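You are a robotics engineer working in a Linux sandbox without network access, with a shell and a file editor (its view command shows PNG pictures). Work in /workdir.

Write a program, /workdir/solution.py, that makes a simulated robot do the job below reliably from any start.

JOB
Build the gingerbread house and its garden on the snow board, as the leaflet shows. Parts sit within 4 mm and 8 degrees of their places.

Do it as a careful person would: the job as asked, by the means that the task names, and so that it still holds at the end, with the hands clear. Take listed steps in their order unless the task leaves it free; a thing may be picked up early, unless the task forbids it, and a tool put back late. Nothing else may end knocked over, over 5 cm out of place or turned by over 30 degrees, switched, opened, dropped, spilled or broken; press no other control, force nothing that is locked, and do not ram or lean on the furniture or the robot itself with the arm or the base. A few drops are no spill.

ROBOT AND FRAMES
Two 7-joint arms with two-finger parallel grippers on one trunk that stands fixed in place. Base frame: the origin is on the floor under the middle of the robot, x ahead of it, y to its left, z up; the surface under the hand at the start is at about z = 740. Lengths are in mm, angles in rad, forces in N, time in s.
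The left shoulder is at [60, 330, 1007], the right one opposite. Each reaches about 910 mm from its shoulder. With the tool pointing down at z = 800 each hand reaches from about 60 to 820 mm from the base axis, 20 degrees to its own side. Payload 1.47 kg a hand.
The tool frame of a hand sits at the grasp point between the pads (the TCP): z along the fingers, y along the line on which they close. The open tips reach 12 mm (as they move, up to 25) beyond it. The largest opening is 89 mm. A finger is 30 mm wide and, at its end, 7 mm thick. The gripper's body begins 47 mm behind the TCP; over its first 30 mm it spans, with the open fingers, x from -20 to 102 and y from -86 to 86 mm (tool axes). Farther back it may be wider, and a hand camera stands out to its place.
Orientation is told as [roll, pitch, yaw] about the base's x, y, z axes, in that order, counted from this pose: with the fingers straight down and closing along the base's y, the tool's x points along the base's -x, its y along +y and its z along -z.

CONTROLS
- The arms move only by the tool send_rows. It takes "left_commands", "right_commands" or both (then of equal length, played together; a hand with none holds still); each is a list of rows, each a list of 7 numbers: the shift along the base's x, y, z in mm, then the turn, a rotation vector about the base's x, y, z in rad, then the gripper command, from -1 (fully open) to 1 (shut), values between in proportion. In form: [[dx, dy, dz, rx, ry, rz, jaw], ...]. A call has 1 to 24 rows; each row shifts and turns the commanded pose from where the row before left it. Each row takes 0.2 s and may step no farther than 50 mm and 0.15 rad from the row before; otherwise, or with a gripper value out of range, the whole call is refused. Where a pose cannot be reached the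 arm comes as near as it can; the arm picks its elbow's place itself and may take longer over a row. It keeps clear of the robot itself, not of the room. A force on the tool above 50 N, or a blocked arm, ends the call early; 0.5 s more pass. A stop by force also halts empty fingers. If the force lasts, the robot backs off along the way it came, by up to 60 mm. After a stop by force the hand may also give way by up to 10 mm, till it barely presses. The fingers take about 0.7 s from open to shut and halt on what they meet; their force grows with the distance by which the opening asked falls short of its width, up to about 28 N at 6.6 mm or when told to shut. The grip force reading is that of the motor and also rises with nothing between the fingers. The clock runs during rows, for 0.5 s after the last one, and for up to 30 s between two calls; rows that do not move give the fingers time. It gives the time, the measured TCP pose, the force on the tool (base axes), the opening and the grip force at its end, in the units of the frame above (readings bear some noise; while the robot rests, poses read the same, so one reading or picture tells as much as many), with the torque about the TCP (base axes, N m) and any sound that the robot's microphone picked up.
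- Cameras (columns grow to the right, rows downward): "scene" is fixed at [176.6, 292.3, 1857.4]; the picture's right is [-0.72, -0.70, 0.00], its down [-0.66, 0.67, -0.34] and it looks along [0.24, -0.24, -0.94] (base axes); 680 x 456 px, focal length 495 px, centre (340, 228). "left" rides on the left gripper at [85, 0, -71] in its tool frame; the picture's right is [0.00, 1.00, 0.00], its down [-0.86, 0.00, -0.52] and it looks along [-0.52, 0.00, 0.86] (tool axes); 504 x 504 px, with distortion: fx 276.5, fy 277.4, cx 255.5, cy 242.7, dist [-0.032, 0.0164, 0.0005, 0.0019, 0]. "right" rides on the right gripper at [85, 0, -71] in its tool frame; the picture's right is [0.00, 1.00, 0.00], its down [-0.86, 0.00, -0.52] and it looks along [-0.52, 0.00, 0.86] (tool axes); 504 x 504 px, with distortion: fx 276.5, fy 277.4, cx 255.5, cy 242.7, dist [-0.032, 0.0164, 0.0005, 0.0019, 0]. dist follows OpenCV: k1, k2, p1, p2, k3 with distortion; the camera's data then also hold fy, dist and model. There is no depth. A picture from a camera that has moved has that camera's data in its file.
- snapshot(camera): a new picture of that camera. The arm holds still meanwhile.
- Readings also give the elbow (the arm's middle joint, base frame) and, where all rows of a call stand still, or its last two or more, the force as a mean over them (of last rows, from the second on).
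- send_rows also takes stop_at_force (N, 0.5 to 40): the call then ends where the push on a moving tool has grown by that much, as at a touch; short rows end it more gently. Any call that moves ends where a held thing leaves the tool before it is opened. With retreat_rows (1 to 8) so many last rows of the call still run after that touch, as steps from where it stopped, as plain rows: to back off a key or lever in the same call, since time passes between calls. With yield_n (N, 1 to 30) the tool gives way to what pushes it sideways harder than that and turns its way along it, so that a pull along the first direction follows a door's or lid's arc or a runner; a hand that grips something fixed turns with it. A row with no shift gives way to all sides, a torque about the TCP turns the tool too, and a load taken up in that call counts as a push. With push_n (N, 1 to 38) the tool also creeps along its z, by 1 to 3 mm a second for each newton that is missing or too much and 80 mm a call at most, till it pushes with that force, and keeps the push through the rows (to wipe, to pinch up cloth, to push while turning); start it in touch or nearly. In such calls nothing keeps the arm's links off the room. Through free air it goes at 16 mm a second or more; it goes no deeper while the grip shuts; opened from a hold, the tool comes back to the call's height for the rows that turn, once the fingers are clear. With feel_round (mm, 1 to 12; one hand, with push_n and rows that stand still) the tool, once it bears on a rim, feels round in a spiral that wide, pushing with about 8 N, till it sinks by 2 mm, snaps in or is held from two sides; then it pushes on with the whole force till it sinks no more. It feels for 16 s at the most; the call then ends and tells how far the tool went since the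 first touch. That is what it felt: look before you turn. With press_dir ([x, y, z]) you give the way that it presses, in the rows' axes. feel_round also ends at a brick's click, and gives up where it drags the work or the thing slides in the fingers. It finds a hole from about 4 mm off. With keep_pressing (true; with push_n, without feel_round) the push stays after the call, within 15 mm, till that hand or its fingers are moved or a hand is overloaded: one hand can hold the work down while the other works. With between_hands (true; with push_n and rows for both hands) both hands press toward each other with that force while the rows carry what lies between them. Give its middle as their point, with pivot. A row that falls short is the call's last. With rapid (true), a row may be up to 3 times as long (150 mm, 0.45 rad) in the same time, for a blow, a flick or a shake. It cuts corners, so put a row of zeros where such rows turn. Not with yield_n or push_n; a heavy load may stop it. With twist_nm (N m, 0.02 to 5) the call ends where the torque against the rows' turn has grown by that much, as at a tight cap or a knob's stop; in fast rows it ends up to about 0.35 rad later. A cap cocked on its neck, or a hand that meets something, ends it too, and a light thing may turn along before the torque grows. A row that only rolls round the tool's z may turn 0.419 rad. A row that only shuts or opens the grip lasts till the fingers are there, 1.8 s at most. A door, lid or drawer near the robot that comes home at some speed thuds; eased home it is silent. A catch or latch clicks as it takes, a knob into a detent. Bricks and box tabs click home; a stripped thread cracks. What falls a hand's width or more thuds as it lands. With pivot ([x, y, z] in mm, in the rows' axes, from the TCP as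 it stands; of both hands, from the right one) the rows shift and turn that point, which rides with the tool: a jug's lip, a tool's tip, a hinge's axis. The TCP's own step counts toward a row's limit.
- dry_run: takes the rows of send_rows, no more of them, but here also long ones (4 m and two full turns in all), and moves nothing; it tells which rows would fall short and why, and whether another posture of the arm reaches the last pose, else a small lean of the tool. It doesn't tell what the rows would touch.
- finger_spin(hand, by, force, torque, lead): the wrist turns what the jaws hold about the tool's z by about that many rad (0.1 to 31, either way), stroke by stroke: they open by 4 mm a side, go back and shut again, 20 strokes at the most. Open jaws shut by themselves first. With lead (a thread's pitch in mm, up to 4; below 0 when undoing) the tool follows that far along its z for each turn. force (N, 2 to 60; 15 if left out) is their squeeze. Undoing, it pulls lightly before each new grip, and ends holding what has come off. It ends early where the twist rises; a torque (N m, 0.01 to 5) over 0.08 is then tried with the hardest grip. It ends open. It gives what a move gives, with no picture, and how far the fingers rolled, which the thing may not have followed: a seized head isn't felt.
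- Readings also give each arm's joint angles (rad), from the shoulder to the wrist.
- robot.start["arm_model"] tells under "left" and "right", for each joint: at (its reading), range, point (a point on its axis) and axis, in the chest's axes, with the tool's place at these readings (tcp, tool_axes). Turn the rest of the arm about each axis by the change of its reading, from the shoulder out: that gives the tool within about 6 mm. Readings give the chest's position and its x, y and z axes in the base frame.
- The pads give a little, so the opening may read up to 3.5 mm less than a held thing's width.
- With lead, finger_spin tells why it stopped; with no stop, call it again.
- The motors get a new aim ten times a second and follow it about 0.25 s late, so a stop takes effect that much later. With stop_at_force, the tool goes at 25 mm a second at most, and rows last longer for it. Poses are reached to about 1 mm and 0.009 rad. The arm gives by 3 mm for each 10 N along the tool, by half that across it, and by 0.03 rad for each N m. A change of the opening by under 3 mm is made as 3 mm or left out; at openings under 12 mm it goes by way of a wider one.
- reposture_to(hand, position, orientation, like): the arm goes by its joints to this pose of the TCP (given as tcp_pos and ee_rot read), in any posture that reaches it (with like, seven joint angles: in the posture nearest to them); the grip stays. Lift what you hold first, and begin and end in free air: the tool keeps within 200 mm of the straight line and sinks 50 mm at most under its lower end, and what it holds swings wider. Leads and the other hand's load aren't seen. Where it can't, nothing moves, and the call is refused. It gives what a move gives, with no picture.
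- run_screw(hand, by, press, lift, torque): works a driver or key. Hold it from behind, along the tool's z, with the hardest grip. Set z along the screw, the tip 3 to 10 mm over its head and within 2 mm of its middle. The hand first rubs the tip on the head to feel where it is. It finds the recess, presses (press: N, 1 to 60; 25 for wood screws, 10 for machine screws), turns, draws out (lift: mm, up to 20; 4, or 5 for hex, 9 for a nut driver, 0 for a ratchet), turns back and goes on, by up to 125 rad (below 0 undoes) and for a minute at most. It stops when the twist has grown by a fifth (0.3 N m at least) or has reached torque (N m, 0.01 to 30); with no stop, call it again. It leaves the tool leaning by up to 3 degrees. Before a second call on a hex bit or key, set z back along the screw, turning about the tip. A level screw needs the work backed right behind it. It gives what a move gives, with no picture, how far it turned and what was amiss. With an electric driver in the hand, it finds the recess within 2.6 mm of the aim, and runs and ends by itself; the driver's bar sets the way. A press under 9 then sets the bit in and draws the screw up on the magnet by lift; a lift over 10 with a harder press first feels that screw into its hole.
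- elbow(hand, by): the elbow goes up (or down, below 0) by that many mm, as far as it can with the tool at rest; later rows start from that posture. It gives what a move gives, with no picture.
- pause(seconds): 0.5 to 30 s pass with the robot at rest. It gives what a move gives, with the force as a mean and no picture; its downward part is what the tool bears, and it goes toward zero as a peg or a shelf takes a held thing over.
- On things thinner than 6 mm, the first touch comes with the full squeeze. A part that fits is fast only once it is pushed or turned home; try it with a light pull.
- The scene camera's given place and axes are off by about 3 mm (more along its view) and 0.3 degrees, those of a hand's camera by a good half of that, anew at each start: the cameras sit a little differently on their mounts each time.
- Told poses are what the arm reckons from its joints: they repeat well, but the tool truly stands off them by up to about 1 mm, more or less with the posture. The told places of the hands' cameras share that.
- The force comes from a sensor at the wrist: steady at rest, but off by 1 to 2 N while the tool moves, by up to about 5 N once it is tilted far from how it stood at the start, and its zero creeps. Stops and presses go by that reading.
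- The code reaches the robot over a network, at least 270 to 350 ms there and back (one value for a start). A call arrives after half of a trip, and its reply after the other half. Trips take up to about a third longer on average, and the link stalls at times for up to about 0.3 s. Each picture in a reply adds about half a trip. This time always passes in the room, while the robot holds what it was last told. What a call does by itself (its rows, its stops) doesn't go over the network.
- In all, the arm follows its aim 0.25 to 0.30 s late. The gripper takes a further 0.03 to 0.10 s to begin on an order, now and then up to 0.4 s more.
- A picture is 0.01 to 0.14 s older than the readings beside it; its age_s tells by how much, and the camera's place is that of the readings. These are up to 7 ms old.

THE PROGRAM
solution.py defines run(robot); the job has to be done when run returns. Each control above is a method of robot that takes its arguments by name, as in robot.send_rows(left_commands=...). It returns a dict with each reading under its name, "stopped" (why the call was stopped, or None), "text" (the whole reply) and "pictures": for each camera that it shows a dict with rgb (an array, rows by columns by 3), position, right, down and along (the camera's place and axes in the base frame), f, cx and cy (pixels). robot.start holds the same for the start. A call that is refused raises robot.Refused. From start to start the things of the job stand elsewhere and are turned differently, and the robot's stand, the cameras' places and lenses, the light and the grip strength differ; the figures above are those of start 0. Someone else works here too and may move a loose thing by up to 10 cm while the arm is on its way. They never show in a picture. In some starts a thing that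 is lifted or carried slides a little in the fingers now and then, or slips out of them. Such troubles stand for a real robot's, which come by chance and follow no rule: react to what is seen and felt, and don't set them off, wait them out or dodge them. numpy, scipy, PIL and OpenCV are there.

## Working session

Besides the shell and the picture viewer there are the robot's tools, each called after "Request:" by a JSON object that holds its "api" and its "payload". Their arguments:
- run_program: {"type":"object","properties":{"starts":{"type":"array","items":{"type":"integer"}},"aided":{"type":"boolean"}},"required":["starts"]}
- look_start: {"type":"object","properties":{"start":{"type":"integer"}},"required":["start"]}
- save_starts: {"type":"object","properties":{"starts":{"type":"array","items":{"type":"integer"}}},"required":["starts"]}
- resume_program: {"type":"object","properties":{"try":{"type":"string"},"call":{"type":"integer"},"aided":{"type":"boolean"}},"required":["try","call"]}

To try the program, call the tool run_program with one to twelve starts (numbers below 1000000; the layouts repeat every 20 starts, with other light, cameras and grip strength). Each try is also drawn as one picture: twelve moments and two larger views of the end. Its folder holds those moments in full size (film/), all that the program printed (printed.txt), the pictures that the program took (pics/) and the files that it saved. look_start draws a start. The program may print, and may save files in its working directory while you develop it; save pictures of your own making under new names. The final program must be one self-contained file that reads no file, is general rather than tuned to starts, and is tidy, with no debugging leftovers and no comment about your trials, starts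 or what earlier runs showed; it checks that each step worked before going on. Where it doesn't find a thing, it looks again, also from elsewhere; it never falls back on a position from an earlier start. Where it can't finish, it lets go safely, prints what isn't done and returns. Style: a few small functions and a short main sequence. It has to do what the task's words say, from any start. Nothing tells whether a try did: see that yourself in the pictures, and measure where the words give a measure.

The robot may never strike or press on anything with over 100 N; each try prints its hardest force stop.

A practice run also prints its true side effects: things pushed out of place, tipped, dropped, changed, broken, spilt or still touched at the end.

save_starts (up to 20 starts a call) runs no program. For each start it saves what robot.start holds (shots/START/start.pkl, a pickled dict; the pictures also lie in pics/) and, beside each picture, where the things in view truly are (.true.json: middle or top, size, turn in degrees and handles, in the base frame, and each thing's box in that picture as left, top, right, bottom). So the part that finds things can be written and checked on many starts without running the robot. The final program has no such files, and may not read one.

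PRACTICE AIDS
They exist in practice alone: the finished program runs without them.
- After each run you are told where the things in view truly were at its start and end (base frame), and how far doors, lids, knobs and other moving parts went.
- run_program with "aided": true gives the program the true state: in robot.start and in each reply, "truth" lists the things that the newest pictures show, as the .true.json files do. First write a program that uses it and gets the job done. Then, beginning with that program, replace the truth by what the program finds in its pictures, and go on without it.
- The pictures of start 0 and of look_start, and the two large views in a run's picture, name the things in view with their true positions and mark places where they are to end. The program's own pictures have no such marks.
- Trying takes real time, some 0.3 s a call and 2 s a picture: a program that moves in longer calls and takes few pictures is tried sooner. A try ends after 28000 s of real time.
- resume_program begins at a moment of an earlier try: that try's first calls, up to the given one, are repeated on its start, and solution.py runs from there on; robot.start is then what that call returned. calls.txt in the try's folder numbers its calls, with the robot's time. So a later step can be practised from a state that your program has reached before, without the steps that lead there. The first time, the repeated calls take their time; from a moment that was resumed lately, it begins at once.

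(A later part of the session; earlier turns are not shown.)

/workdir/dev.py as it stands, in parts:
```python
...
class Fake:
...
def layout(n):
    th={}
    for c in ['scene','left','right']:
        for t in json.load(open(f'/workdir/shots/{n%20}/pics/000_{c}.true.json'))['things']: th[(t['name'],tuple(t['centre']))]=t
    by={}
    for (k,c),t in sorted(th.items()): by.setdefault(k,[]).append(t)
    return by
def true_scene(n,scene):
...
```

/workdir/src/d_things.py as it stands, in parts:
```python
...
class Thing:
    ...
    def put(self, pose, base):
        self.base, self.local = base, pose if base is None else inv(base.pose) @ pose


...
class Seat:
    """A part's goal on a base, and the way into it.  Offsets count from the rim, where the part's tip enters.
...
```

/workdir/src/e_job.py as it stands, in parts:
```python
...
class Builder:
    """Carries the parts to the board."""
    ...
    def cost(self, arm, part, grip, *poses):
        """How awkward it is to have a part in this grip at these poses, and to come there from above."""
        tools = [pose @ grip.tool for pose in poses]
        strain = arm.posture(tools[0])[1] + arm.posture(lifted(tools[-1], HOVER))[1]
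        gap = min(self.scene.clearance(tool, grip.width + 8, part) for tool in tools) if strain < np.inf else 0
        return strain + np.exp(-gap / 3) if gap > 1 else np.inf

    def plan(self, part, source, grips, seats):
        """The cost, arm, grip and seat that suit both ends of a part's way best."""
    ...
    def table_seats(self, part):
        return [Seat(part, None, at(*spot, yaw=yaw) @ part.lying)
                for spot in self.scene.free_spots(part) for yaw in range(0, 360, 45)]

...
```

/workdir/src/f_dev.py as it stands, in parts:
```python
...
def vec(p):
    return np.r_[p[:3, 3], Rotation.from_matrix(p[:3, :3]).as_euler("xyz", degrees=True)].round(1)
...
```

```bash
cd /workdir; cat src/e_job.py src/f_dev.py
```

```text
# ---------------------------------------------------------------- finding things

LOOSE, IN_RACK, ON_BOARD = [8, 8, 1, 0.2, 0.2, 5], [1, 0.7, 0.5, 0.7, 0.5, 0.5], [2, 2, 3, 3, 3, 3]
CLOSE, IN_HAND = [2, 2, 0.7, 0.2, 0.2, 0.7], [3, 0.1, 3, 1, 6, 2]
HOVER = 70


class Scene:
    """Where the things are, as far as the pictures have shown."""

    def __init__(self):
        self.board = Thing("snow board", [BOARD, BOARD_SIDES], at(z=BOARD_Z))
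        racks = [Thing("wall rack", [WALL_RACK], at(z=RACK_Z)), Thing("garden rack", [GARDEN_RACK], at(z=RACK_Z))]
        leaflet = Thing("leaflet", [LEAFLET], at(z=TABLE_Z), printed=DRAWINGS,
                        blue=[(x, -12, 0) for x in range(-220, 221, 10)])
        self.parts = parts_in_order(*racks)
        self.things = [self.board, *racks, leaflet, *self.parts]

    def known(self, but=None):
        return [t for t in self.things if t is not but and (t.base if isinstance(t.base, Thing) else t).found]

    def group(self, thing):
        """A thing, and if it is a rack, what stands in it."""
        return [thing, *(p for p in self.parts if p.base is thing is not self.board)]

    def outlines(self, view, thing):
        """A thing's outlines, without what the hand and other parts hide or may be taken for."""
        def in_front(other):
            rays = carry(other.pose, other.solids[0].inside) - view.pose[:3, 3]
            lengths, ray = np.linalg.norm(rays, axis=1), thing.middle - view.pose[:3, 3]
            return lengths[np.argmax(rays @ ray / lengths)] < np.linalg.norm(ray)

        parts = [t for t in self.known(but=thing) if isinstance(t, Part) and (
            not isinstance(thing, Part) or in_front(t) or t.solids[0].colour == thing.solids[0].colour)]
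        hidden = view.hidden_by([view.hand, *((s, t.pose) for t in parts for s in t.solids)])
        floor = BOARD_Z + 1 if isinstance(thing, Part) and thing.base else 0.0
        return [outline(view, solid, thing.pose, hidden, floor) for solid in thing.solids]

    def marks(self, thing):
        """Points of a thing and of what stands on it by colour, and points of the table around it."""
        plan, marks = inv(level(thing.pose, 0)), {}
        for t in self.group(thing):
            for colour, points in [(t.solids[0].colour, t.solids[0].inside), *t.signs.items()]:
                marks.setdefault(colour, []).extend(carry(plan @ t.pose, points))
        own = carry(plan @ thing.pose, thing.solids[0].points)
        low, high = own.min(0) - 14, own.max(0) + 14
        marks.setdefault("blue", Solid("blue", box(*low[:2], TABLE_Z + 8, *high[:2], TABLE_Z + 8)).points)
        return {colour: np.random.default_rng(0).permutation(points)[:80] for colour, points in marks.items()}

    def measure(self, view, thing, slack, frame=None):
        """Fits a thing near its known pose; gives the share of its outline that shows, and the new pose."""
        held = isinstance(thing.base, Arm)
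        if frame is None:
            frame = thing.base.pose @ at(z=15) if held else level(thing.pose, thing.pose[2, 3])
        outlines = [o for t in self.group(thing) for o in self.outlines(view, t)]
        motion, share = fit(view, outlines, frame, slack, squash=0.03 * held)
        return share, motion @ thing.pose

    def trial(self, view, thing, pose, slack):
        """Like measure, but from a rough pose; what is known of the thing stays as it is."""
        before = thing.local
        for _ in range(2):
            thing.put(pose, thing.base)
            share, pose = self.measure(view, thing, slack)
        thing.local = before
        return share, pose

    def confirm(self, view, thing, slack, frame=None):
        """Measures a thing near where it should be; tells whether the picture shows it there."""
        share, pose = self.measure(view, thing, slack, frame)
        log(f"   fit {thing.name} d {vec(inv(thing.pose) @ pose)} share {share:.2f} n {fit.total}", error(thing) if isinstance(thing, Part) else "")  # DEV
        record(view, thing, pose)  # DEV
        if share > 0.45:
            thing.put(pose, thing.base)
        return share > 0.45

    def check_hold(self, view, part):
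        """Measures how a roof panel hangs in the hand; the other parts are guided by touch."""
        if part.solids[0] is ROOF:
            share, pose = best(self.trial(view, part, part.pose @ at(z=-drop), IN_HAND) for drop in (0, 5, 10))
            log(f"   hold {part.name} d {vec(inv(part.pose) @ pose)} share {share:.2f}")  # DEV
            if share > 0.45:
                part.put(pose, part.base)

    def check_foot(self, view, part, seat):
        """Measures where the foot of a part that can swing in the fingers stands; tells whether it shows."""
        rim, hidden = seat.world(seat.rim), view.hidden_by([(OPENINGS, self.board.pose)])
        shifts = np.mgrid[-10:10:0.2, -10:10:0.2, 0:1].reshape(3, -1).T
        shifts = shifts[np.abs(shifts[:, 0]) < 0.1] if seat.side else shifts
        shift, clarity = foot_shift(view, part.solids[-1], part.pose, shifts @ rim[:3, :3].T, hidden)
        log(f"   foot {(rim[:3, :3].T @ shift).round(1)} {clarity:.2f}")  # DEV
        uv = foot_shift.uv  # DEV
        if not seat.side:
            shift = shift - foot_shift(view, HOLE, rim, shifts[np.abs(shifts).max(1) < 2.5], 0 * hidden)[0]
            log(f"   less hole {(rim[:3, :3].T @ shift).round(1)}")  # DEV
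            uv = np.r_[uv, foot_shift.uv]  # DEV
        record(view, part, part.pose, uv)  # DEV
        if clarity > 0.2:
            foot = (part.pose @ seat.tip)[:3, 3]
            lever = (part.pose @ part.grip.tool @ at(z=fingertip(part.grip.width)))[2, 3] - foot[2] + 18
            turn = from_vector(np.r_[foot + shift, np.cross(shift, [0, 0, 1 / lever])])
            part.put(turn @ at(*-foot) @ part.pose, part.base)
        return clarity > 0.2

    def find(self, views, thing, near, radius):
        """Searches pictures for a thing that lies on the table; tells whether it was found."""
        thing.found, results = False, []
        others = [(s, t.pose) for t in self.known() if t is not self.board or not isinstance(thing, Part)
                  for s in t.solids]
        marks, attitude, thing.found = self.marks(thing), inv(level(thing.pose, 0)) @ thing.pose, True
        for view in views:
            place, score = search(view, view.hidden_by([view.hand, *others]), marks, near, radius)
            share, pose = best(self.trial(view, thing, place @ at(yaw=yaw) @ attitude, LOOSE) for yaw in (0, 90, 180, 270))
            log(f"   find {thing.name} {vec(pose)} score {score:.2f} share {share:.2f}")  # DEV
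            results.append((score ** 3 * share, pose))
        score, pose = best(results)
        thing.found = score > 0.12
        if thing.found:
            thing.local = pose
        return thing.found

    def free_spots(self, part):
        """A few places on the table, near to a part, with room to lay it down."""
        taken = np.vstack([carry(t.pose, s.points) for t in self.known(but=part) for s in t.solids])[:, :2]
        spots = np.mgrid[290:651:40, -440:441:40].reshape(2, -1).T
        room = np.array([np.hypot(*(taken - spot).T).min() for spot in spots]) - np.ptp(part.points, axis=0).max() / 2
        room[[self.ground(spot) > 0 for spot in spots]] = 0
        merit, chosen = np.minimum(room, 60) - np.hypot(*(spots - part.middle[:2]).T) / 30, []
        for _ in range(3):
            chosen.append(spots[merit.argmax()])
            merit[np.hypot(*(spots - chosen[-1]).T) < 110] = -np.inf
        return chosen

    def ground(self, spot):
        """How far above the table the board or a rack is at this spot."""
        for thing in self.things[:3]:
            if (np.abs(carry(inv(thing.pose), [*spot, 0])) < thing.points.max(0))[:2].all():
                return thing.pose[2, 3] - TABLE_Z
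        return 0.0

    def clearance(self, tool, width, but):
        """The least gap between a hand and the things around it, at a pose and on the way up from it."""
        points = np.vstack([carry(t.pose, np.r_[s.points[::2], s.inside[::2]]) for t in self.known(but) for s in t.solids])
        points = points[np.linalg.norm(points - tool[:3, 3], axis=1) < 330]
        points = np.vstack([carry(inv(lifted(tool, height)), points) for height in (0, 25, 50)])
        boxes = hand_boxes(width)[:, None]
        gaps = np.linalg.norm(np.maximum(0, np.maximum(boxes[..., :3] - points, points - boxes[..., 3:])), axis=2)
        body = carry(tool, Solid("black", *(box(*b) for b in boxes[4:, 0]), spacing=500).points)
        return gaps.min(initial=body[:, 2].min() - TABLE_Z - 15)


def best(results):
    return max(results, key=lambda result: result[0])


# ---------------------------------------------------------------- building

def next_aim(misses, play):
    """The likeliest offset of an opening that lets a part in within play, given where it was not."""
    spots = np.mgrid[-8:8.1:0.25, -8:8.1:0.25].transpose(1, 2, 0)
    chance = (1 + ((spots / (2 + 1.5 * np.array(play))) ** 2).sum(2)) ** -3

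    def hits(aim):
        return np.exp(-(((spots - aim) / play) ** 4).sum(2))

    for miss in misses:
        chance *= 1 - 0.85 * hits(miss)
    return spots.reshape(-1, 2)[cv2.filter2D(chance, -1, hits(0), borderType=cv2.BORDER_CONSTANT).argmax()]


class Builder:
    """Carries the parts to the board."""

    def __init__(self, robot):
        self.arms, self.scene = [Arm(robot, "left"), Arm(robot, "right")], Scene()

    def use(self, arm):
        for other in self.arms:
            if other is not arm:
                other.park()

    def overview(self, arm, x, y):
        self.use(arm)
        if all(part.base is not arm for part in self.scene.parts):
            arm.set_width(89)
        arm.travel(at(x, y * arm.sign, 1180, yaw=12 * arm.sign) @ DOWN)
        return arm.look()

    def survey(self):
        """Finds what is missing on the table, from further places if need be."""
        for x, y in ((375, 170), (500, 330), (300, 100)):
            views = [self.overview(arm, x, y) for arm in self.arms[::-1]]
            for thing in self.scene.things:
                if not thing.found:
                    self.scene.find(views, thing, (520, 0), 650)
            if all(thing.found for thing in self.scene.things):
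                break

    def cost(self, arm, part, grip, *poses):
        """How awkward it is to have a part in this grip at these poses, and to come there from above."""
        tools = [pose @ grip.tool for pose in poses]
        strain = arm.posture(tools[0])[1] + arm.posture(lifted(tools[-1], HOVER))[1]
        gap = min(self.scene.clearance(tool, grip.width + 8, part) for tool in tools) if strain < np.inf else 0
        return strain + np.exp(-gap / 3) if gap > 1 else np.inf

    def plan(self, part, source, grips, seats):
        """The cost, arm, grip and seat that suit both ends of a part's way best."""
        options = [(np.inf, None, None, None)]
        for arm in self.arms:
            for grip in grips:
                taking = self.cost(arm, part, grip, source) + grip.drawback
                if taking < min(option[0] for option in options):
                    options += [(taking + self.cost(arm, part, grip, seat.world(seat.goal), seat.pose()), arm, grip, seat)
                                for seat in seats]
        return min(options, key=lambda option: option[0])

    def locate(self, arm, thing):
        """Measures a loose thing from where the hand is, searching for it if need be; gives the view if it stayed."""
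        expected, view = thing.pose, arm.look()
        if self.scene.confirm(view, thing, LOOSE) or self.scene.find([view], thing, thing.middle[:2], 130):
            return view if max(apart(expected, thing.pose)) < 15 else None
        self.survey()
        if not thing.found:
            raise Failure(f"the {thing.name} is not to be seen")

    def approach(self, part, grips, seats):
        """Brings a hand over a part, till the part is seen where the hand expects it."""
        for _ in range(4):
            cost, arm, grip, seat = self.plan(part, part.pose, grips, seats)
            if arm is None:
                raise Failure("no grip reaches both its place and its goal")
            log(f"  plan {part.name}: {arm.side} cost {cost:.2f} grip {grips.index(grip)} goal {vec(seat.goal)}")  # DEV
            self.use(arm)
            arm.set_width(grip.opening)
            arm.travel(lifted(part.pose @ grip.tool, HOVER))
            view = self.locate(arm, part.base or part)
            if view:
                if part.base:
                    self.scene.confirm(view, part, IN_RACK)
                return arm, grip, seat
        raise Failure("it does not stay in place")

    def pick(self, arm, part, grip):
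        tool = part.pose @ grip.tool
        arm.feel(lifted(tool, 45), step=10, force=5)
        if arm.feel(lifted(tool, 3), force=3):
            raise Failure("the fingers met something on the way down")
        arm.move(tool)
        if not arm.grip(grip.width, grip.force):
            raise Failure("the fingers missed it")
        if part.solids[0] is CANE:
            self.scene.things.append(Thing("candy stick's rest", [CANE], part.pose))
            self.scene.things[-1].found = True
        part.base, part.local, part.grip = arm, inv(grip.tool), grip
        arm.move(lifted(arm.pose, 16), step=4)

    def press(self, arm, part, pose, **options):
        """Moves a held part toward a pose, till it bears with a force that its grip can take."""
        options = {"step": part.grip.force / 9, "force": 1 + part.grip.force / 4.5} | options
        arm.feel(pose @ inv(part.local), **options)
        if not arm.holds:
            raise Failure("it slipped out of the fingers")

    def touch(self, arm, part, seat, aim, depth):
        """Lowers a part gently till it stands, and gives its offset.  A stop above the rim is tried again."""
        for _ in range(3):
            before = seat.offset(part.pose)[2]
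            self.press(arm, part, seat.pose(*aim, -depth), step=0.45, force=1.5, yield_n=1.2)
            offset = seat.offset(part.pose)
            log(f"   touch {aim} at {offset.round(1)} F {arm.force()}")  # DEV
            if offset[2] < 1 or before - offset[2] < 0.7:
                break
        return offset

    def back_off(self, arm, part, seat, height):
        arm.move(seat.shifted(arm.pose, 0, 0, height - seat.offset(part.pose)[2]), step=5)

    def hover(self, arm, part, seat):
        """Carries a part over its seat; tells whether the seat's base is seen there."""
        arm.travel(lifted(seat.pose() @ inv(part.local), HOVER))
        view = self.locate(arm, seat.base)
        log(f"   hand {part.name} pinch {arm.pinch} width {arm.width}", error(part))  # DEV
        if view:
            self.scene.check_hold(view, part)
            arm.move(lifted(seat.pose() @ inv(part.local), 35))
        return bool(view)

    def gauge(self, arm, part, seat):
        """Sets a part down beside its hole, to learn where its foot is; tells whether the base has stayed."""
        across = (inv(seat.world(seat.rim)) @ arm.pose)[:2, 1]
        aim = (0, -8) if seat.side else across * -np.copysign(11, across[1])
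        self.press(arm, part, seat.pose(*aim, 12), step=4, force=2)
        height, view = self.touch(arm, part, seat, aim, 8)[2], arm.look()
        stayed = self.scene.confirm(view, seat.base, CLOSE)
        log(f"   gauge {seat.offset(part.pose).round(1)}", error(part))  # DEV
        part.put(lifted(part.pose, -seat.offset(part.pose)[2]), arm)
        seen = part.grip.width < 10 or self.scene.check_foot(view, part, seat)
        if stayed and (height < -6 or not (seen or seat.side)):
            raise Failure("it hangs askew in the fingers")
        return stayed

    def find_hole(self, arm, part, seat):
        """Dips a part's tip where the hole is likeliest, till it sinks in."""
        misses = []
        for _ in range(10):
            aim = next_aim(misses, seat.play)
            arm.move(lifted(arm.pose, 3.5), seat.pose(*aim, 2.5) @ inv(part.local), step=4)
            x, y, z = self.touch(arm, part, seat, aim, 5)
            if z < -2.5:
                return True
            part.put(lifted(part.pose, -np.clip(z, -0.4, 0.4)), arm)
            misses.append((x, y))
        return False

    def right_up(self, arm, part, seat):
        """Slides a plate's corner to the end of the slot, and turns the plate upright about it."""
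        self.press(arm, part, seat.shifted(part.pose, 7.5 * seat.side, 0, 0.4), step=0.6, force=2.5)
        log(f"   slide {seat.offset(part.pose).round(1)} F {arm.force()}")  # DEV
        edge = at(*carry(part.pose @ seat.tip, [0, 0, 4]), yaw=heading(seat.base.pose))
        self.press(arm, part, edge @ at(z=-4) @ inv(seat.tip), step=1.2, yield_n=1.2)
        log(f"   upright {vec(inv(seat.world(seat.goal)) @ part.pose)} F {arm.force()}")  # DEV

    def push_home(self, arm, part, seat):
        """Pushes a part down, giving way to what guides it; tells whether it came to its goal."""
        short = seat.offset(part.pose)[2] + seat.depth
        for _ in range(3):
            self.press(arm, part, seat.shifted(part.pose, 0, 0, -short - 5), yield_n=1.2)
            before, short = short, seat.offset(part.pose)[2] + seat.depth
            log(f"   push {vec(inv(seat.world(seat.goal)) @ part.pose)} F {arm.force()}")  # DEV
            if short < 1.5 or before - short < 1:
                break
        return short < max(4, 0.3 * seat.depth)

    def slot_in(self, arm, part, seat):
        if not (self.gauge(arm, part, seat) and self.find_hole(arm, part, seat)):
            return False
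        if seat.side:
            self.right_up(arm, part, seat)
        return self.push_home(arm, part, seat)

    def lower_in(self, arm, part, seat):
        """Lowers a part onto those that guide it, and tries beside that where it stands on a rim."""
        self.press(arm, part, seat.pose(0, 0, 12), step=3, force=2)
        view, misses = arm.look(), []
        if not self.scene.confirm(view, seat.base, CLOSE):
            return False
        self.scene.check_hold(view, part)
        for _ in range(8):
            aim, height = next_aim(misses, seat.play), seat.offset(part.pose)[2]
            self.press(arm, part, seat.pose(*aim, height), step=0.6, force=2)
            if height > 0:
                self.touch(arm, part, seat, aim, 1)
            log(f"   aim {aim} at {seat.offset(part.pose).round(1)}", error(part))  # DEV
            if self.push_home(arm, part, seat):
                return True
            misses.append(aim)
            self.back_off(arm, part, seat, seat.offset(part.pose)[2] + 3)
        return False

    def release(self, arm, part, base):
        part.put(part.pose, base)
        arm.set_width(arm.width + 9)
        arm.move(arm.pose @ at(z=-30) if part.solids[0] is ROOF else lifted(arm.pose, 30), step=10)
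        arm.move(lifted(arm.pose, 40))

    def set_down(self, arm, part, seat):
        """Lays a held part on the table, or fits it into its seat."""
        if seat.base is None:
            arm.travel(lifted(seat.goal @ inv(part.local), 40))
            self.press(arm, part, lifted(seat.goal, 12), step=4, force=2)
            self.press(arm, part, lifted(seat.goal, -3), step=0.8, force=2)
            return self.release(arm, part, None)
        for _ in range(4):
            if self.hover(arm, part, seat):
                if (self.slot_in if seat.in_hole else self.lower_in)(arm, part, seat):
                    return self.release(arm, part, seat.base)
                self.back_off(arm, part, seat, 14)
        raise Failure("it does not go in")

    def table_seats(self, part):
        return [Seat(part, None, at(*spot, yaw=yaw) @ part.lying)
                for spot in self.scene.free_spots(part) for yaw in range(0, 360, 45)]

    def put_back(self, arm, part, source):
        """Frees the hand of a part: into its rack, or else onto a free place of the table."""
        if source.base is None:
            source = min(self.table_seats(part), key=lambda seat: self.cost(arm, part, part.grip, seat.goal))
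        self.set_down(arm, part, source)

    def transfer(self, part, grips, seats):
        """Takes a part to one of the seats."""
        arm, grip, seat = self.approach(part, grips, seats)
        source = Seat(part, part.base, part.local)
        try:
            self.pick(arm, part, grip)
            self.set_down(arm, part, seat)
        except Failure as trouble:
            log("   FAIL transfer", trouble, arm.pinch, arm.width)  # DEV
            grip.drawback += 0.5
            if part.base is arm and arm.holds:
                arm.move(lifted(arm.pose, 15), step=5)
                self.put_back(arm, part, source)
            raise
        return arm, seat

    def turn_round(self, part, seats):
        """Lays a part anew at a free place, so that a leaning hand can take it."""
        places = self.table_seats(part)
        costs = [self.plan(part, place.goal, part.low_grips[:2], seats[::1 + len(seats) // 12])[0] for place in places]
        self.transfer(part, part.turning_grips, [place for place, cost in zip(places, costs) if cost < min(costs) + 1])

    def check(self, arm, part, seat):
        """Looks whether a part has stayed at its goal."""
        view, part.local = arm.look(), seat.goal
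        self.scene.confirm(view, seat.base, LOOSE)
        self.scene.confirm(view, part, ON_BOARD)

    def build(self, part):
        seats = [Seat(part, self.scene.board, goal) for goal in part.goals]
        if not (part.base or part).found:
            self.survey()
        if not (part.base or part).found:
            raise Failure("it is not to be seen")
        if part.base is None and self.plan(part, part.pose, part.low_grips, seats)[0] > 4:
            self.turn_round(part, seats)
        arm, seat = self.transfer(part, part.grips if part.base else part.low_grips, seats)
        self.check(arm, part, seat)

    def let_go(self):
        """Sets down what a hand still holds, right where it is, and takes the hands up."""
        for arm in self.arms:
            with suppress(Failure):
                for part in self.scene.parts:
                    if part.base is arm:
                        part.lose()
                        if arm.holds:
                            arm.feel(lifted(arm.pose, TABLE_Z - arm.pose[2, 3]), step=3)
            with suppress(Failure):
                if arm.pose[2, 3] < 1000:
                    arm.set_width(arm.width + 9)
                    arm.feel(lifted(arm.pose, 70), force=10)


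def run(robot):
    robot = Logged(robot)  # DEV
    builder = Builder(robot)
    builder.survey()
    roofs = [p for p in builder.scene.parts if p.solids[0] is ROOF]
    if (roofs[0].middle[1] > roofs[1].middle[1]) != (builder.scene.board.pose[1, 0] < 0):
        roofs[0].goals, roofs[1].goals = roofs[1].goals, roofs[0].goals
    for part in builder.scene.parts:
        if builder.scene.parts.index(part) not in ONLY: continue  # DEV
        for _ in range(3):
            log(f"== {part.name}")  # DEV
            try:
                builder.build(part)
                break
            except Failure as trouble:
                print(f"The {part.name} is not built in: {trouble}")
                log("   FAIL", trouble, error(part))  # DEV
                builder.let_go()
    for arm in builder.arms:
        arm.park()
    finish(robot, builder)  # DEV


# DEV-BEGIN
import os, pickle, warnings
warnings.simplefilter("ignore")
np.set_printoptions(precision=2, suppress=True, linewidth=200)
STATE = {"t": 0.0, "pic": 0, "calls": 0, "truth": {}, "records": []}
LOG = open("log.txt", "w") if os.environ.get("NOLOG") is None else None
def log(*a):
    print(f"[{STATE['t']:6.1f} c{STATE['calls']} p{STATE['pic']}]", *a, file=LOG, flush=True)
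def vec(p):
    return np.r_[p[:3, 3], Rotation.from_matrix(p[:3, :3]).as_euler("xyz", degrees=True)].round(1)
class Logged:
    def __init__(s, robot): s.robot, s.start, s.Refused = robot, robot.start, robot.Refused
    def __getattr__(s, name):
        def call(**kw):
            STATE["calls"] += 1
            r = getattr(s.robot, name)(**kw)
            STATE["t"] = r.get("t", STATE["t"])
            if name == "snapshot":
                STATE["pic"] += 1
                if r.get("truth"): STATE["truth"] = r["truth"]
            if r["stopped"] and "as much as was asked" not in r["stopped"]: log("   STOP", name, r["stopped"])
            extra = [l for l in r["text"].split("\n") if l and not l.startswith(("t:", "left_", "right_", "chest", "stopped", "every row", "left joints allow", "right joints allow"))]
            if extra and name not in ("snapshot", "dry_run"): log("   TEXT", [e[:200] for e in extra])
            return r
        return call
def truth(robot): return [(t["name"], t["centre"], t["yaw"], t["tilt"]) for t in STATE["truth"]]
def dots(view):
    out = [np.zeros((0, 3), np.float32)]
    for colour, uv, n in fit.outlines:
        o, c = edge_offsets(view, colour, uv, n, 2)
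        out.append(np.c_[uv, c & (np.abs(o) < 1)].astype(np.float32))
    return np.vstack(out)
ONLY = range(16)
def record(view, thing, pose, uv=None):
    STATE["records"].append(dict(pic=STATE["pic"], name=thing.name, prior=thing.pose, pose=pose, view=view.pose, tool=view.hand[1], dots=dots(view) if uv is None else np.c_[uv, np.ones(len(uv))], foot=uv is not None))
    if LOG: pickle.dump(STATE["records"], open("records.pkl", "wb"))
TRUE_NAME = {"gable": "gable wall", "door": "chocolate door panel", "fence": "biscuit fence", "lower tree": "lower tree piece", "upper tree": "upper tree piece"}
def error(part):
    name = TRUE_NAME.get(part.name, TRUE_NAME.get(part.name.split()[-1], part.name))
    pts = np.vstack([s.points for s in part.solids]); mid = carry(part.pose, (pts.min(0) + pts.max(0)) / 2)
    ts = [t for t in STATE["truth"] if t["name"] == name]
    if not ts: return "true: -"
    t = min(ts, key=lambda t: np.linalg.norm(t["centre"] - mid))
    return f"true: {(part.pose[:3, :3].T @ (t['centre'] - mid)).round(1)} yaw {(t['yaw'] - heading(part.pose) + 90) % 180 - 90:.0f} tilt {t['tilt']}/{np.degrees(np.arccos(part.pose[2, 2])):.0f}"
def finish(robot, builder):
    robot.snapshot(camera="scene")
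    log("END", truth(robot))
    pickle.dump(STATE["truth"], open("end.pkl", "wb"))
    print(" \n" * 1200)
# DEV-END
```

```bash
cd /workdir; cat t4.py dev.py lg.sh ev.py rv.py make.py
```

```text
from dev import *
for n in map(int,sys.argv[1:]) if len(sys.argv)>1 else range(20):
    B=Builder(Fake(n)); t=time.time()
    try: true_scene(n,B.scene)
    except Exception as e: print(n,'layout incomplete',repr(e)); continue
    roofs=[p for p in B.scene.parts if p.solids[0] is ROOF]
    if (roofs[0].middle[1] > roofs[1].middle[1]) != (B.scene.board.pose[1, 0] < 0): roofs[0].goals, roofs[1].goals = roofs[1].goals, roofs[0].goals
    out=[]; board=B.scene.board.pose
    for p in B.scene.parts:
        seats=[Seat(p,B.scene.board,g) for g in p.goals]
        c,arm,grip,goal=B.plan(p,p.pose,p.grips,seats)
        if arm: out.append(f'{arm.side[0].upper()}{p.grips.index(grip)}:{c:.1f}')
        else: out.append('FAIL-'+p.name); goal=seats[0]
        if STICK in p.solids and c>4:
            t1=time.time(); places = B.table_seats(p)
            costs = [B.plan(p, place.goal, p.low_grips[:2], seats[::1 + len(seats) // 12])[0] for place in places]
            goals = [place for place, cost in zip(places, costs) if cost < min(costs) + 1]
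            c2,a2,g2,s2=B.plan(p,p.pose,p.turning_grips,goals)
            out.append(f'(turn {min(costs):.1f} n{len(goals)} {c2:.1f} {s2 and s2.goal[:2,3]} {time.time()-t1:.0f}s)')
        p.put(board@goal.goal,B.scene.board)
    print(n,vec(B.scene.board.pose)[[0,1,5]],' '.join(out),round(time.time()-t),flush=True)
import glob,json,os,pickle,sys,time
os.environ['NOLOG']='1'
import numpy as np, cv2
exec(compile(''.join(open(f).read() for f in sorted(glob.glob('/workdir/src/*.py'))),'/workdir/solution.py','exec'))
from geo import load,save
def tile(ims,cols,out='/workdir/tmp/a.png'):
    ims=list(ims)
    while len(ims)%cols: ims.append(ims[0]*0)
    save(out,np.vstack([np.hstack(ims[i:i+cols]) for i in range(0,len(ims),cols)]))
class Fake:
    def __init__(s,n): s.start=pickle.load(open(f'/workdir/shots/{n%20}/start.pkl','rb'))
def layout(n):
    th={}
    for c in ['scene','left','right']:
        for t in json.load(open(f'/workdir/shots/{n%20}/pics/000_{c}.true.json'))['things']: th[(t['name'],tuple(t['centre']))]=t
    by={}
    for (k,c),t in sorted(th.items()): by.setdefault(k,[]).append(t)
    return by
def true_scene(n,scene):
    L=layout(n); b=L['snow board'][0]; scene.board.local=at(*b['centre'][:2],760,yaw=b['yaw'])
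    def rack(name,names,local):
        ts=[t for k in names for t in L.get(k,[])]
        t=ts[0]; c=np.mean([t['centre'] for t in ts],0); return at(*c[:2],758,yaw=t['yaw'])@at(*(-np.array(local)))
    scene.things[1].local=rack('w',['gable wall'],(0,38)); scene.things[2].local=rack('g',['chocolate door panel'],(-55,-20))
    for p,t in zip([p for p in scene.parts if p.name=='roof panel'],L['roof panel']): p.local=at(*t['centre'][:2],740,yaw=t['yaw'])
    for p in scene.parts:
        if 'lolli' in p.name:
            t=L[p.name][0]; p.local=at(*t['centre'][:2],751,yaw=t['yaw']-90)@at(x=16,pitch=78)
        if p.name=='candy stick': p.local=at(b['centre'][0]+175,b['centre'][1]+70,758,yaw=71+n*40)
    scene.things[3].local=at(b['centre'][0]+290,b['centre'][1]-200,740,yaw=-90)
    for t in scene.things: t.found=True
PAL=dict(blue=(60,110,220),white=(255,255,255),ginger=(150,70,10),wood=(230,180,100),green=(0,190,0),red=(255,0,0),yellow=(255,255,0),pink=(255,120,220))
def classes(v):
    im=sum(v.maps[k][...,None]*np.array(c) for k,c in PAL.items())+(v.maps['neutral']-v.maps['white'])[...,None]*90
    return im.clip(0,255).astype(np.uint8)[::-1,::-1]
def pics(d): return sorted((f for f in glob.glob(d+'/pics/*.png') if not f.split('/')[-1].startswith('000')),key=lambda f:int(f.split('/')[-1].split('_')[0]))
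def survey_views(d):
    out=[]
    for s in pickle.load(open(d+'/survey.pkl','rb')):
        p=load(pics(d)[s['pic']-1]); g=white_balance(p['rgb']); m,sh=camera_offset(View(p,g),s['tool']); v=View(p,g,m); v.hand=hand_solid(89),s['tool']; v.share=sh; v.pic=p; out.append(v)
    return out
def up(im): return np.ascontiguousarray(im.astype(np.uint8)[::-1,::-1])
#!/bin/bash
sed 's/  */ /g; s/\[ /[/g; s/ \]/]/g; s/-0\. /0 /g; s/ 0\. / 0 /g' $1/log.txt | cut -c1-${2:-170}
# python3 ev.py RUN : true end errors in the true board frame (aided runs)
import pickle,sys,glob,numpy as np,re,os
G=[('gable wall',0,68,815,0),('gable wall',0,-22,815,0),('side wall',43,23,790,90),('side wall',-43,23,790,90),('chocolate door panel',0,-35,778,0),('roof panel',44,23,856.5,90),('roof panel',-44,23,856.5,90),
 ('lower tree piece',-113,-22,775,0),('lower tree piece',113,-22,775,0),('upper tree piece',-113,-22,795,90),('upper tree piece',113,-22,795,90),('biscuit fence',-85,-82,770,0),('biscuit fence',85,-82,770,0),('red lollipop',-27,-80,775.5,None),('yellow lollipop',27,-80,775.5,None)]
for d in sorted(glob.glob(f'runs/{sys.argv[1]}*')):
    if not os.path.exists(d+'/end.pkl'): print(d,'no end'); continue
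    T=pickle.load(open(d+'/end.pkl','rb')); b=[t for t in T if t['name']=='snow board'][0]; a=np.radians(b['yaw']); R=np.array([[np.cos(a),np.sin(a)],[-np.sin(a),np.cos(a)]])
    out=[];bad=0
    for n,x,y,z,yaw in G:
        c=[(np.r_[R@(np.array(t['centre'][:2])-b['centre'][:2])+[0,-2]-[x,y],t['centre'][2]-z],t) for t in T if t['name']==n]
        if not c: out.append(n[:5]+' ?'); continue
        e,t=min(c,key=lambda c:np.linalg.norm(c[0])); tilt=t['tilt']-(45 if 'roof' in n else 0); m=np.linalg.norm(e)
        if m>3 or abs(tilt)>5: out.append(f'{n[:7]}{x:+d} {e.round().astype(int).tolist()} tilt {tilt}'); bad+=m>4.5 or abs(tilt)>8
    L=open(d+'/log.txt').read()
    print(d[5:],'OK ' if not bad else 'BAD',re.findall(r'\[ *([\d.]+) c',L)[-1],'s fails',L.count('FAIL'),'thuds',L.count('thud'),'|','; '.join(out))
# python3 rv.py RUN pic,pic,... [cols] [size] [crop u0,v0,u1,v1 in the turned picture]
from dev import *
d=sys.argv[1]; sel=[int(x) for x in sys.argv[2].split(',')]; cols=int(sys.argv[3]) if len(sys.argv)>3 else 3; size=int(sys.argv[4]) if len(sys.argv)>4 else 600
crop=[int(x) for x in sys.argv[5].split(',')] if len(sys.argv)>5 else [0,0,504,504]
R=pickle.load(open(d+'/records.pkl','rb')); ims=[]
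for k in sel:
    v=View(load(pics(d)[k-1])); s=size/(crop[2]-crop[0])
    im=cv2.resize(up(v.rgb)[crop[1]:crop[3],crop[0]:crop[2]],None,fx=s,fy=s,interpolation=cv2.INTER_CUBIC)
    if not os.environ.get('RAW'):
      for j,r in enumerate([r for r in R if r['pic']==k]):
        for u,w,ok in r['dots']:
            cv2.circle(im,(int(((503-u-crop[0]+.5)*s-.5)*16),int(((503-w-crop[1]+.5)*s-.5)*16)),16,((0,255,0),(0,255,255))[j%2] if ok else (255,0,0),-1,shift=4)
    cv2.putText(im,str(k),(5,20),0,.7,(255,0,0),2); ims.append(im)
tile(ims,cols)
import glob,re,sys
s=''.join(open(f).read() for f in sorted(glob.glob('/workdir/src/*.py')))
if 'final' in sys.argv:
    s=re.sub(r'\n*# DEV-BEGIN.*?# DEV-END\n','\n',s,flags=re.S)
    s=''.join(l for l in s.splitlines(True) if '# DEV' not in l)
open('/workdir/solution.py','w').write(s); compile(s,'solution.py','exec'); print(s.count('\n'),'lines')
```

```bash
cd /workdir; cat > t17.py <<'E'
from dev import *
n=int(sys.argv[1]); idx=int(sys.argv[2])
B=Builder(Fake(n)); true_scene(n,B.scene); board=B.scene.board.pose
for p in B.scene.parts[:idx]: p.put(board@p.goals[0],B.scene.board)
p=B.scene.parts[idx]; seats=[Seat(p,B.scene.board,g) for g in p.goals]
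print(vec(p.pose)); [print(t.name,vec(t.pose)) for t in B.scene.things[:4]]
places=B.table_seats(p); t=time.time()
costs=[B.plan(p, place.goal, p.low_grips[:2], seats[::1 + len(seats) // 12])[0] for place in places]; print(time.time()-t)
for pl,c in zip(places,costs): print(vec(pl.goal),round(c,1))
for a in B.arms: print(a.side,[round(B.cost(a,p,g,p.pose),1) for g in p.turning_grips])
E
python3 t17.py 17 14
```

```text
[ 749.9 -255.1  751.     0.    78.    83. ]
snow board [464.  63. 760.   0.   0.  95.]
wall rack [689.4 308.8 758.    0.    0.  -98. ]
garden rack [ 614.2 -231.7  758.     0.     0.   -80. ]
leaflet [ 754. -137.  740.    0.    0.  -90.]
18.918209075927734
[ 650. -440.  751.    0.   78.    0.] inf
[ 650. -440.  751.    0.   78.   45.] inf
[ 650. -440.  751.    0.   78.   90.] inf
[ 650. -440.  751.    0.   78.  135.] inf
[ 650. -440.  751.    0.   78.  180.] inf
[ 650. -440.  751.    0.   78. -135.] inf
[ 650. -440.  751.    0.   78.  -90.] inf
[ 650. -440.  751.   -0.   78.  -45.] inf
[ 530. -440.  751.    0.   78.    0.] inf
[ 530. -440.  751.    0.   78.   45.] inf
[ 530. -440.  751.    0.   78.   90.] inf
[ 530. -440.  751.    0.   78.  135.] inf
[ 530. -440.  751.    0.   78.  180.] inf
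[ 530. -440.  751.    0.   78. -135.] inf
[ 530. -440.  751.    0.   78.  -90.] inf
[ 530. -440.  751.   -0.   78.  -45.] inf
[ 450. -280.  751.    0.   78.    0.] inf
[ 450. -280.  751.    0.   78.   45.] 0.6
[ 450. -280.  751.    0.   78.   90.] 0.9
[ 450. -280.  751.    0.   78.  135.] 1.0
[ 450. -280.  751.    0.   78.  180.] 4.7
[ 450. -280.  751.    0.   78. -135.] inf
[ 450. -280.  751.    0.   78.  -90.] inf
[ 450. -280.  751.   -0.   78.  -45.] inf
left [inf, inf, inf, inf, inf, inf, inf, inf, inf, inf, inf, inf, inf, inf, inf, inf, inf, inf]
right [inf, inf, inf, inf, inf, inf, inf, inf, inf, inf, inf, inf, inf, inf, inf, inf, inf, inf]
```

```bash
cd /workdir; sed -i 's/^p=B.scene.parts\[idx\]/B.scene.things[3].found=False\np=B.scene.parts[idx]/' t17.py; python3 t17.py 17 14 | tail -3; python3 -c "
from dev import *
import json
for n in range(20):
    L=layout(n); print(n,[ (k,t['centre'][:2],t['yaw']) for k in L for t in L[k] if 'lolli' in k or 'leaf' in k])"
```

```text
[ 450. -280.  751.   -0.   78.  -45.] inf
left [inf, inf, inf, inf, inf, inf, inf, inf, inf, inf, inf, inf, inf, inf, inf, inf, inf, inf]
right [np.float64(0.0), np.float64(0.3), np.float64(0.0), np.float64(0.0), np.float64(0.1), np.float64(0.2), np.float64(0.0), inf, np.float64(0.0), np.float64(0.0), np.float64(0.0), np.float64(0.3), np.float64(0.0), np.float64(0.0), inf, np.float64(0.0), np.float64(0.2), np.float64(0.1)]
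0 [('red lollipop', [578.0, -43.0], -138.0), ('yellow lollipop', [260.0, 78.0], -23.0)]
1 [('red lollipop', [694.0, -195.0], -12.0), ('yellow lollipop', [692.0, -373.0], 13.0)]
2 [('red lollipop', [249.0, 37.0], -88.0), ('yellow lollipop', [595.0, -28.0], -70.0)]
3 [('red lollipop', [334.0, -165.0], -97.0), ('yellow lollipop', [728.0, -259.0], -22.0)]
4 [('red lollipop', [299.0, 137.0], 3.0), ('yellow lollipop', [312.0, -18.0], -9.0)]
5 [('red lollipop', [337.0, -69.0], -14.0), ('yellow lollipop', [323.0, 197.0], -41.0)]
6 [('red lollipop', [399.0, -455.0], 44.0), ('yellow lollipop', [646.0, -491.0], -5.0)]
7 [('red lollipop', [280.0, -129.0], -137.0), ('yellow lollipop', [573.0, -463.0], 105.0)]
8 [('red lollipop', [357.0, -312.0], 12.0), ('yellow lollipop', [279.0, -153.0], 9.0)]
9 [('red lollipop', [635.0, -452.0], 67.0), ('yellow lollipop', [746.0, -105.0], 134.0)]
10 [('red lollipop', [287.0, -192.0], -63.0), ('yellow lollipop', [292.0, 46.0], 171.0)]
11 [('red lollipop', [512.0, -89.0], -41.0), ('yellow lollipop', [630.0, -232.0], -33.0)]
12 [('red lollipop', [403.0, -413.0], -68.0), ('yellow lollipop', [344.0, -127.0], -92.0)]
13 [('red lollipop', [299.0, -158.0], -179.0), ('yellow lollipop', [325.0, -14.0], 17.0)]
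14 [('red lollipop', [695.0, -185.0], 85.0), ('yellow lollipop', [670.0, -57.0], 153.0)]
15 [('red lollipop', [309.0, 3.0], 83.0), ('yellow lollipop', [311.0, -72.0], -106.0)]
16 [('red lollipop', [399.0, -443.0], 104.0), ('yellow lollipop', [256.0, -308.0], -109.0)]
17 [('red lollipop', [748.0, -271.0], 173.0), ('yellow lollipop', [346.0, -161.0], 144.0)]
18 [('red lollipop', [749.0, -54.0], 108.0), ('yellow lollipop', [769.0, -150.0], -162.0)]
19 [('red lollipop', [522.0, -414.0], -122.0), ('yellow lollipop', [610.0, -180.0], -84.0)]
```

View /workdir/shots/17/pics/000_scene.png

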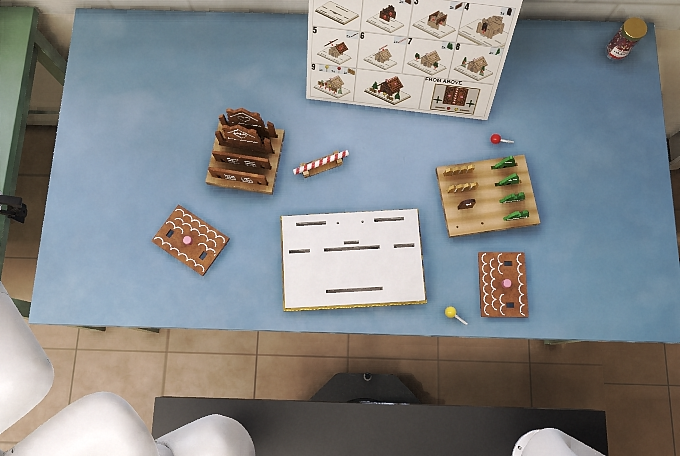

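```bash
cd /workdir; python3 make.py
```

```text
1210 lines
```

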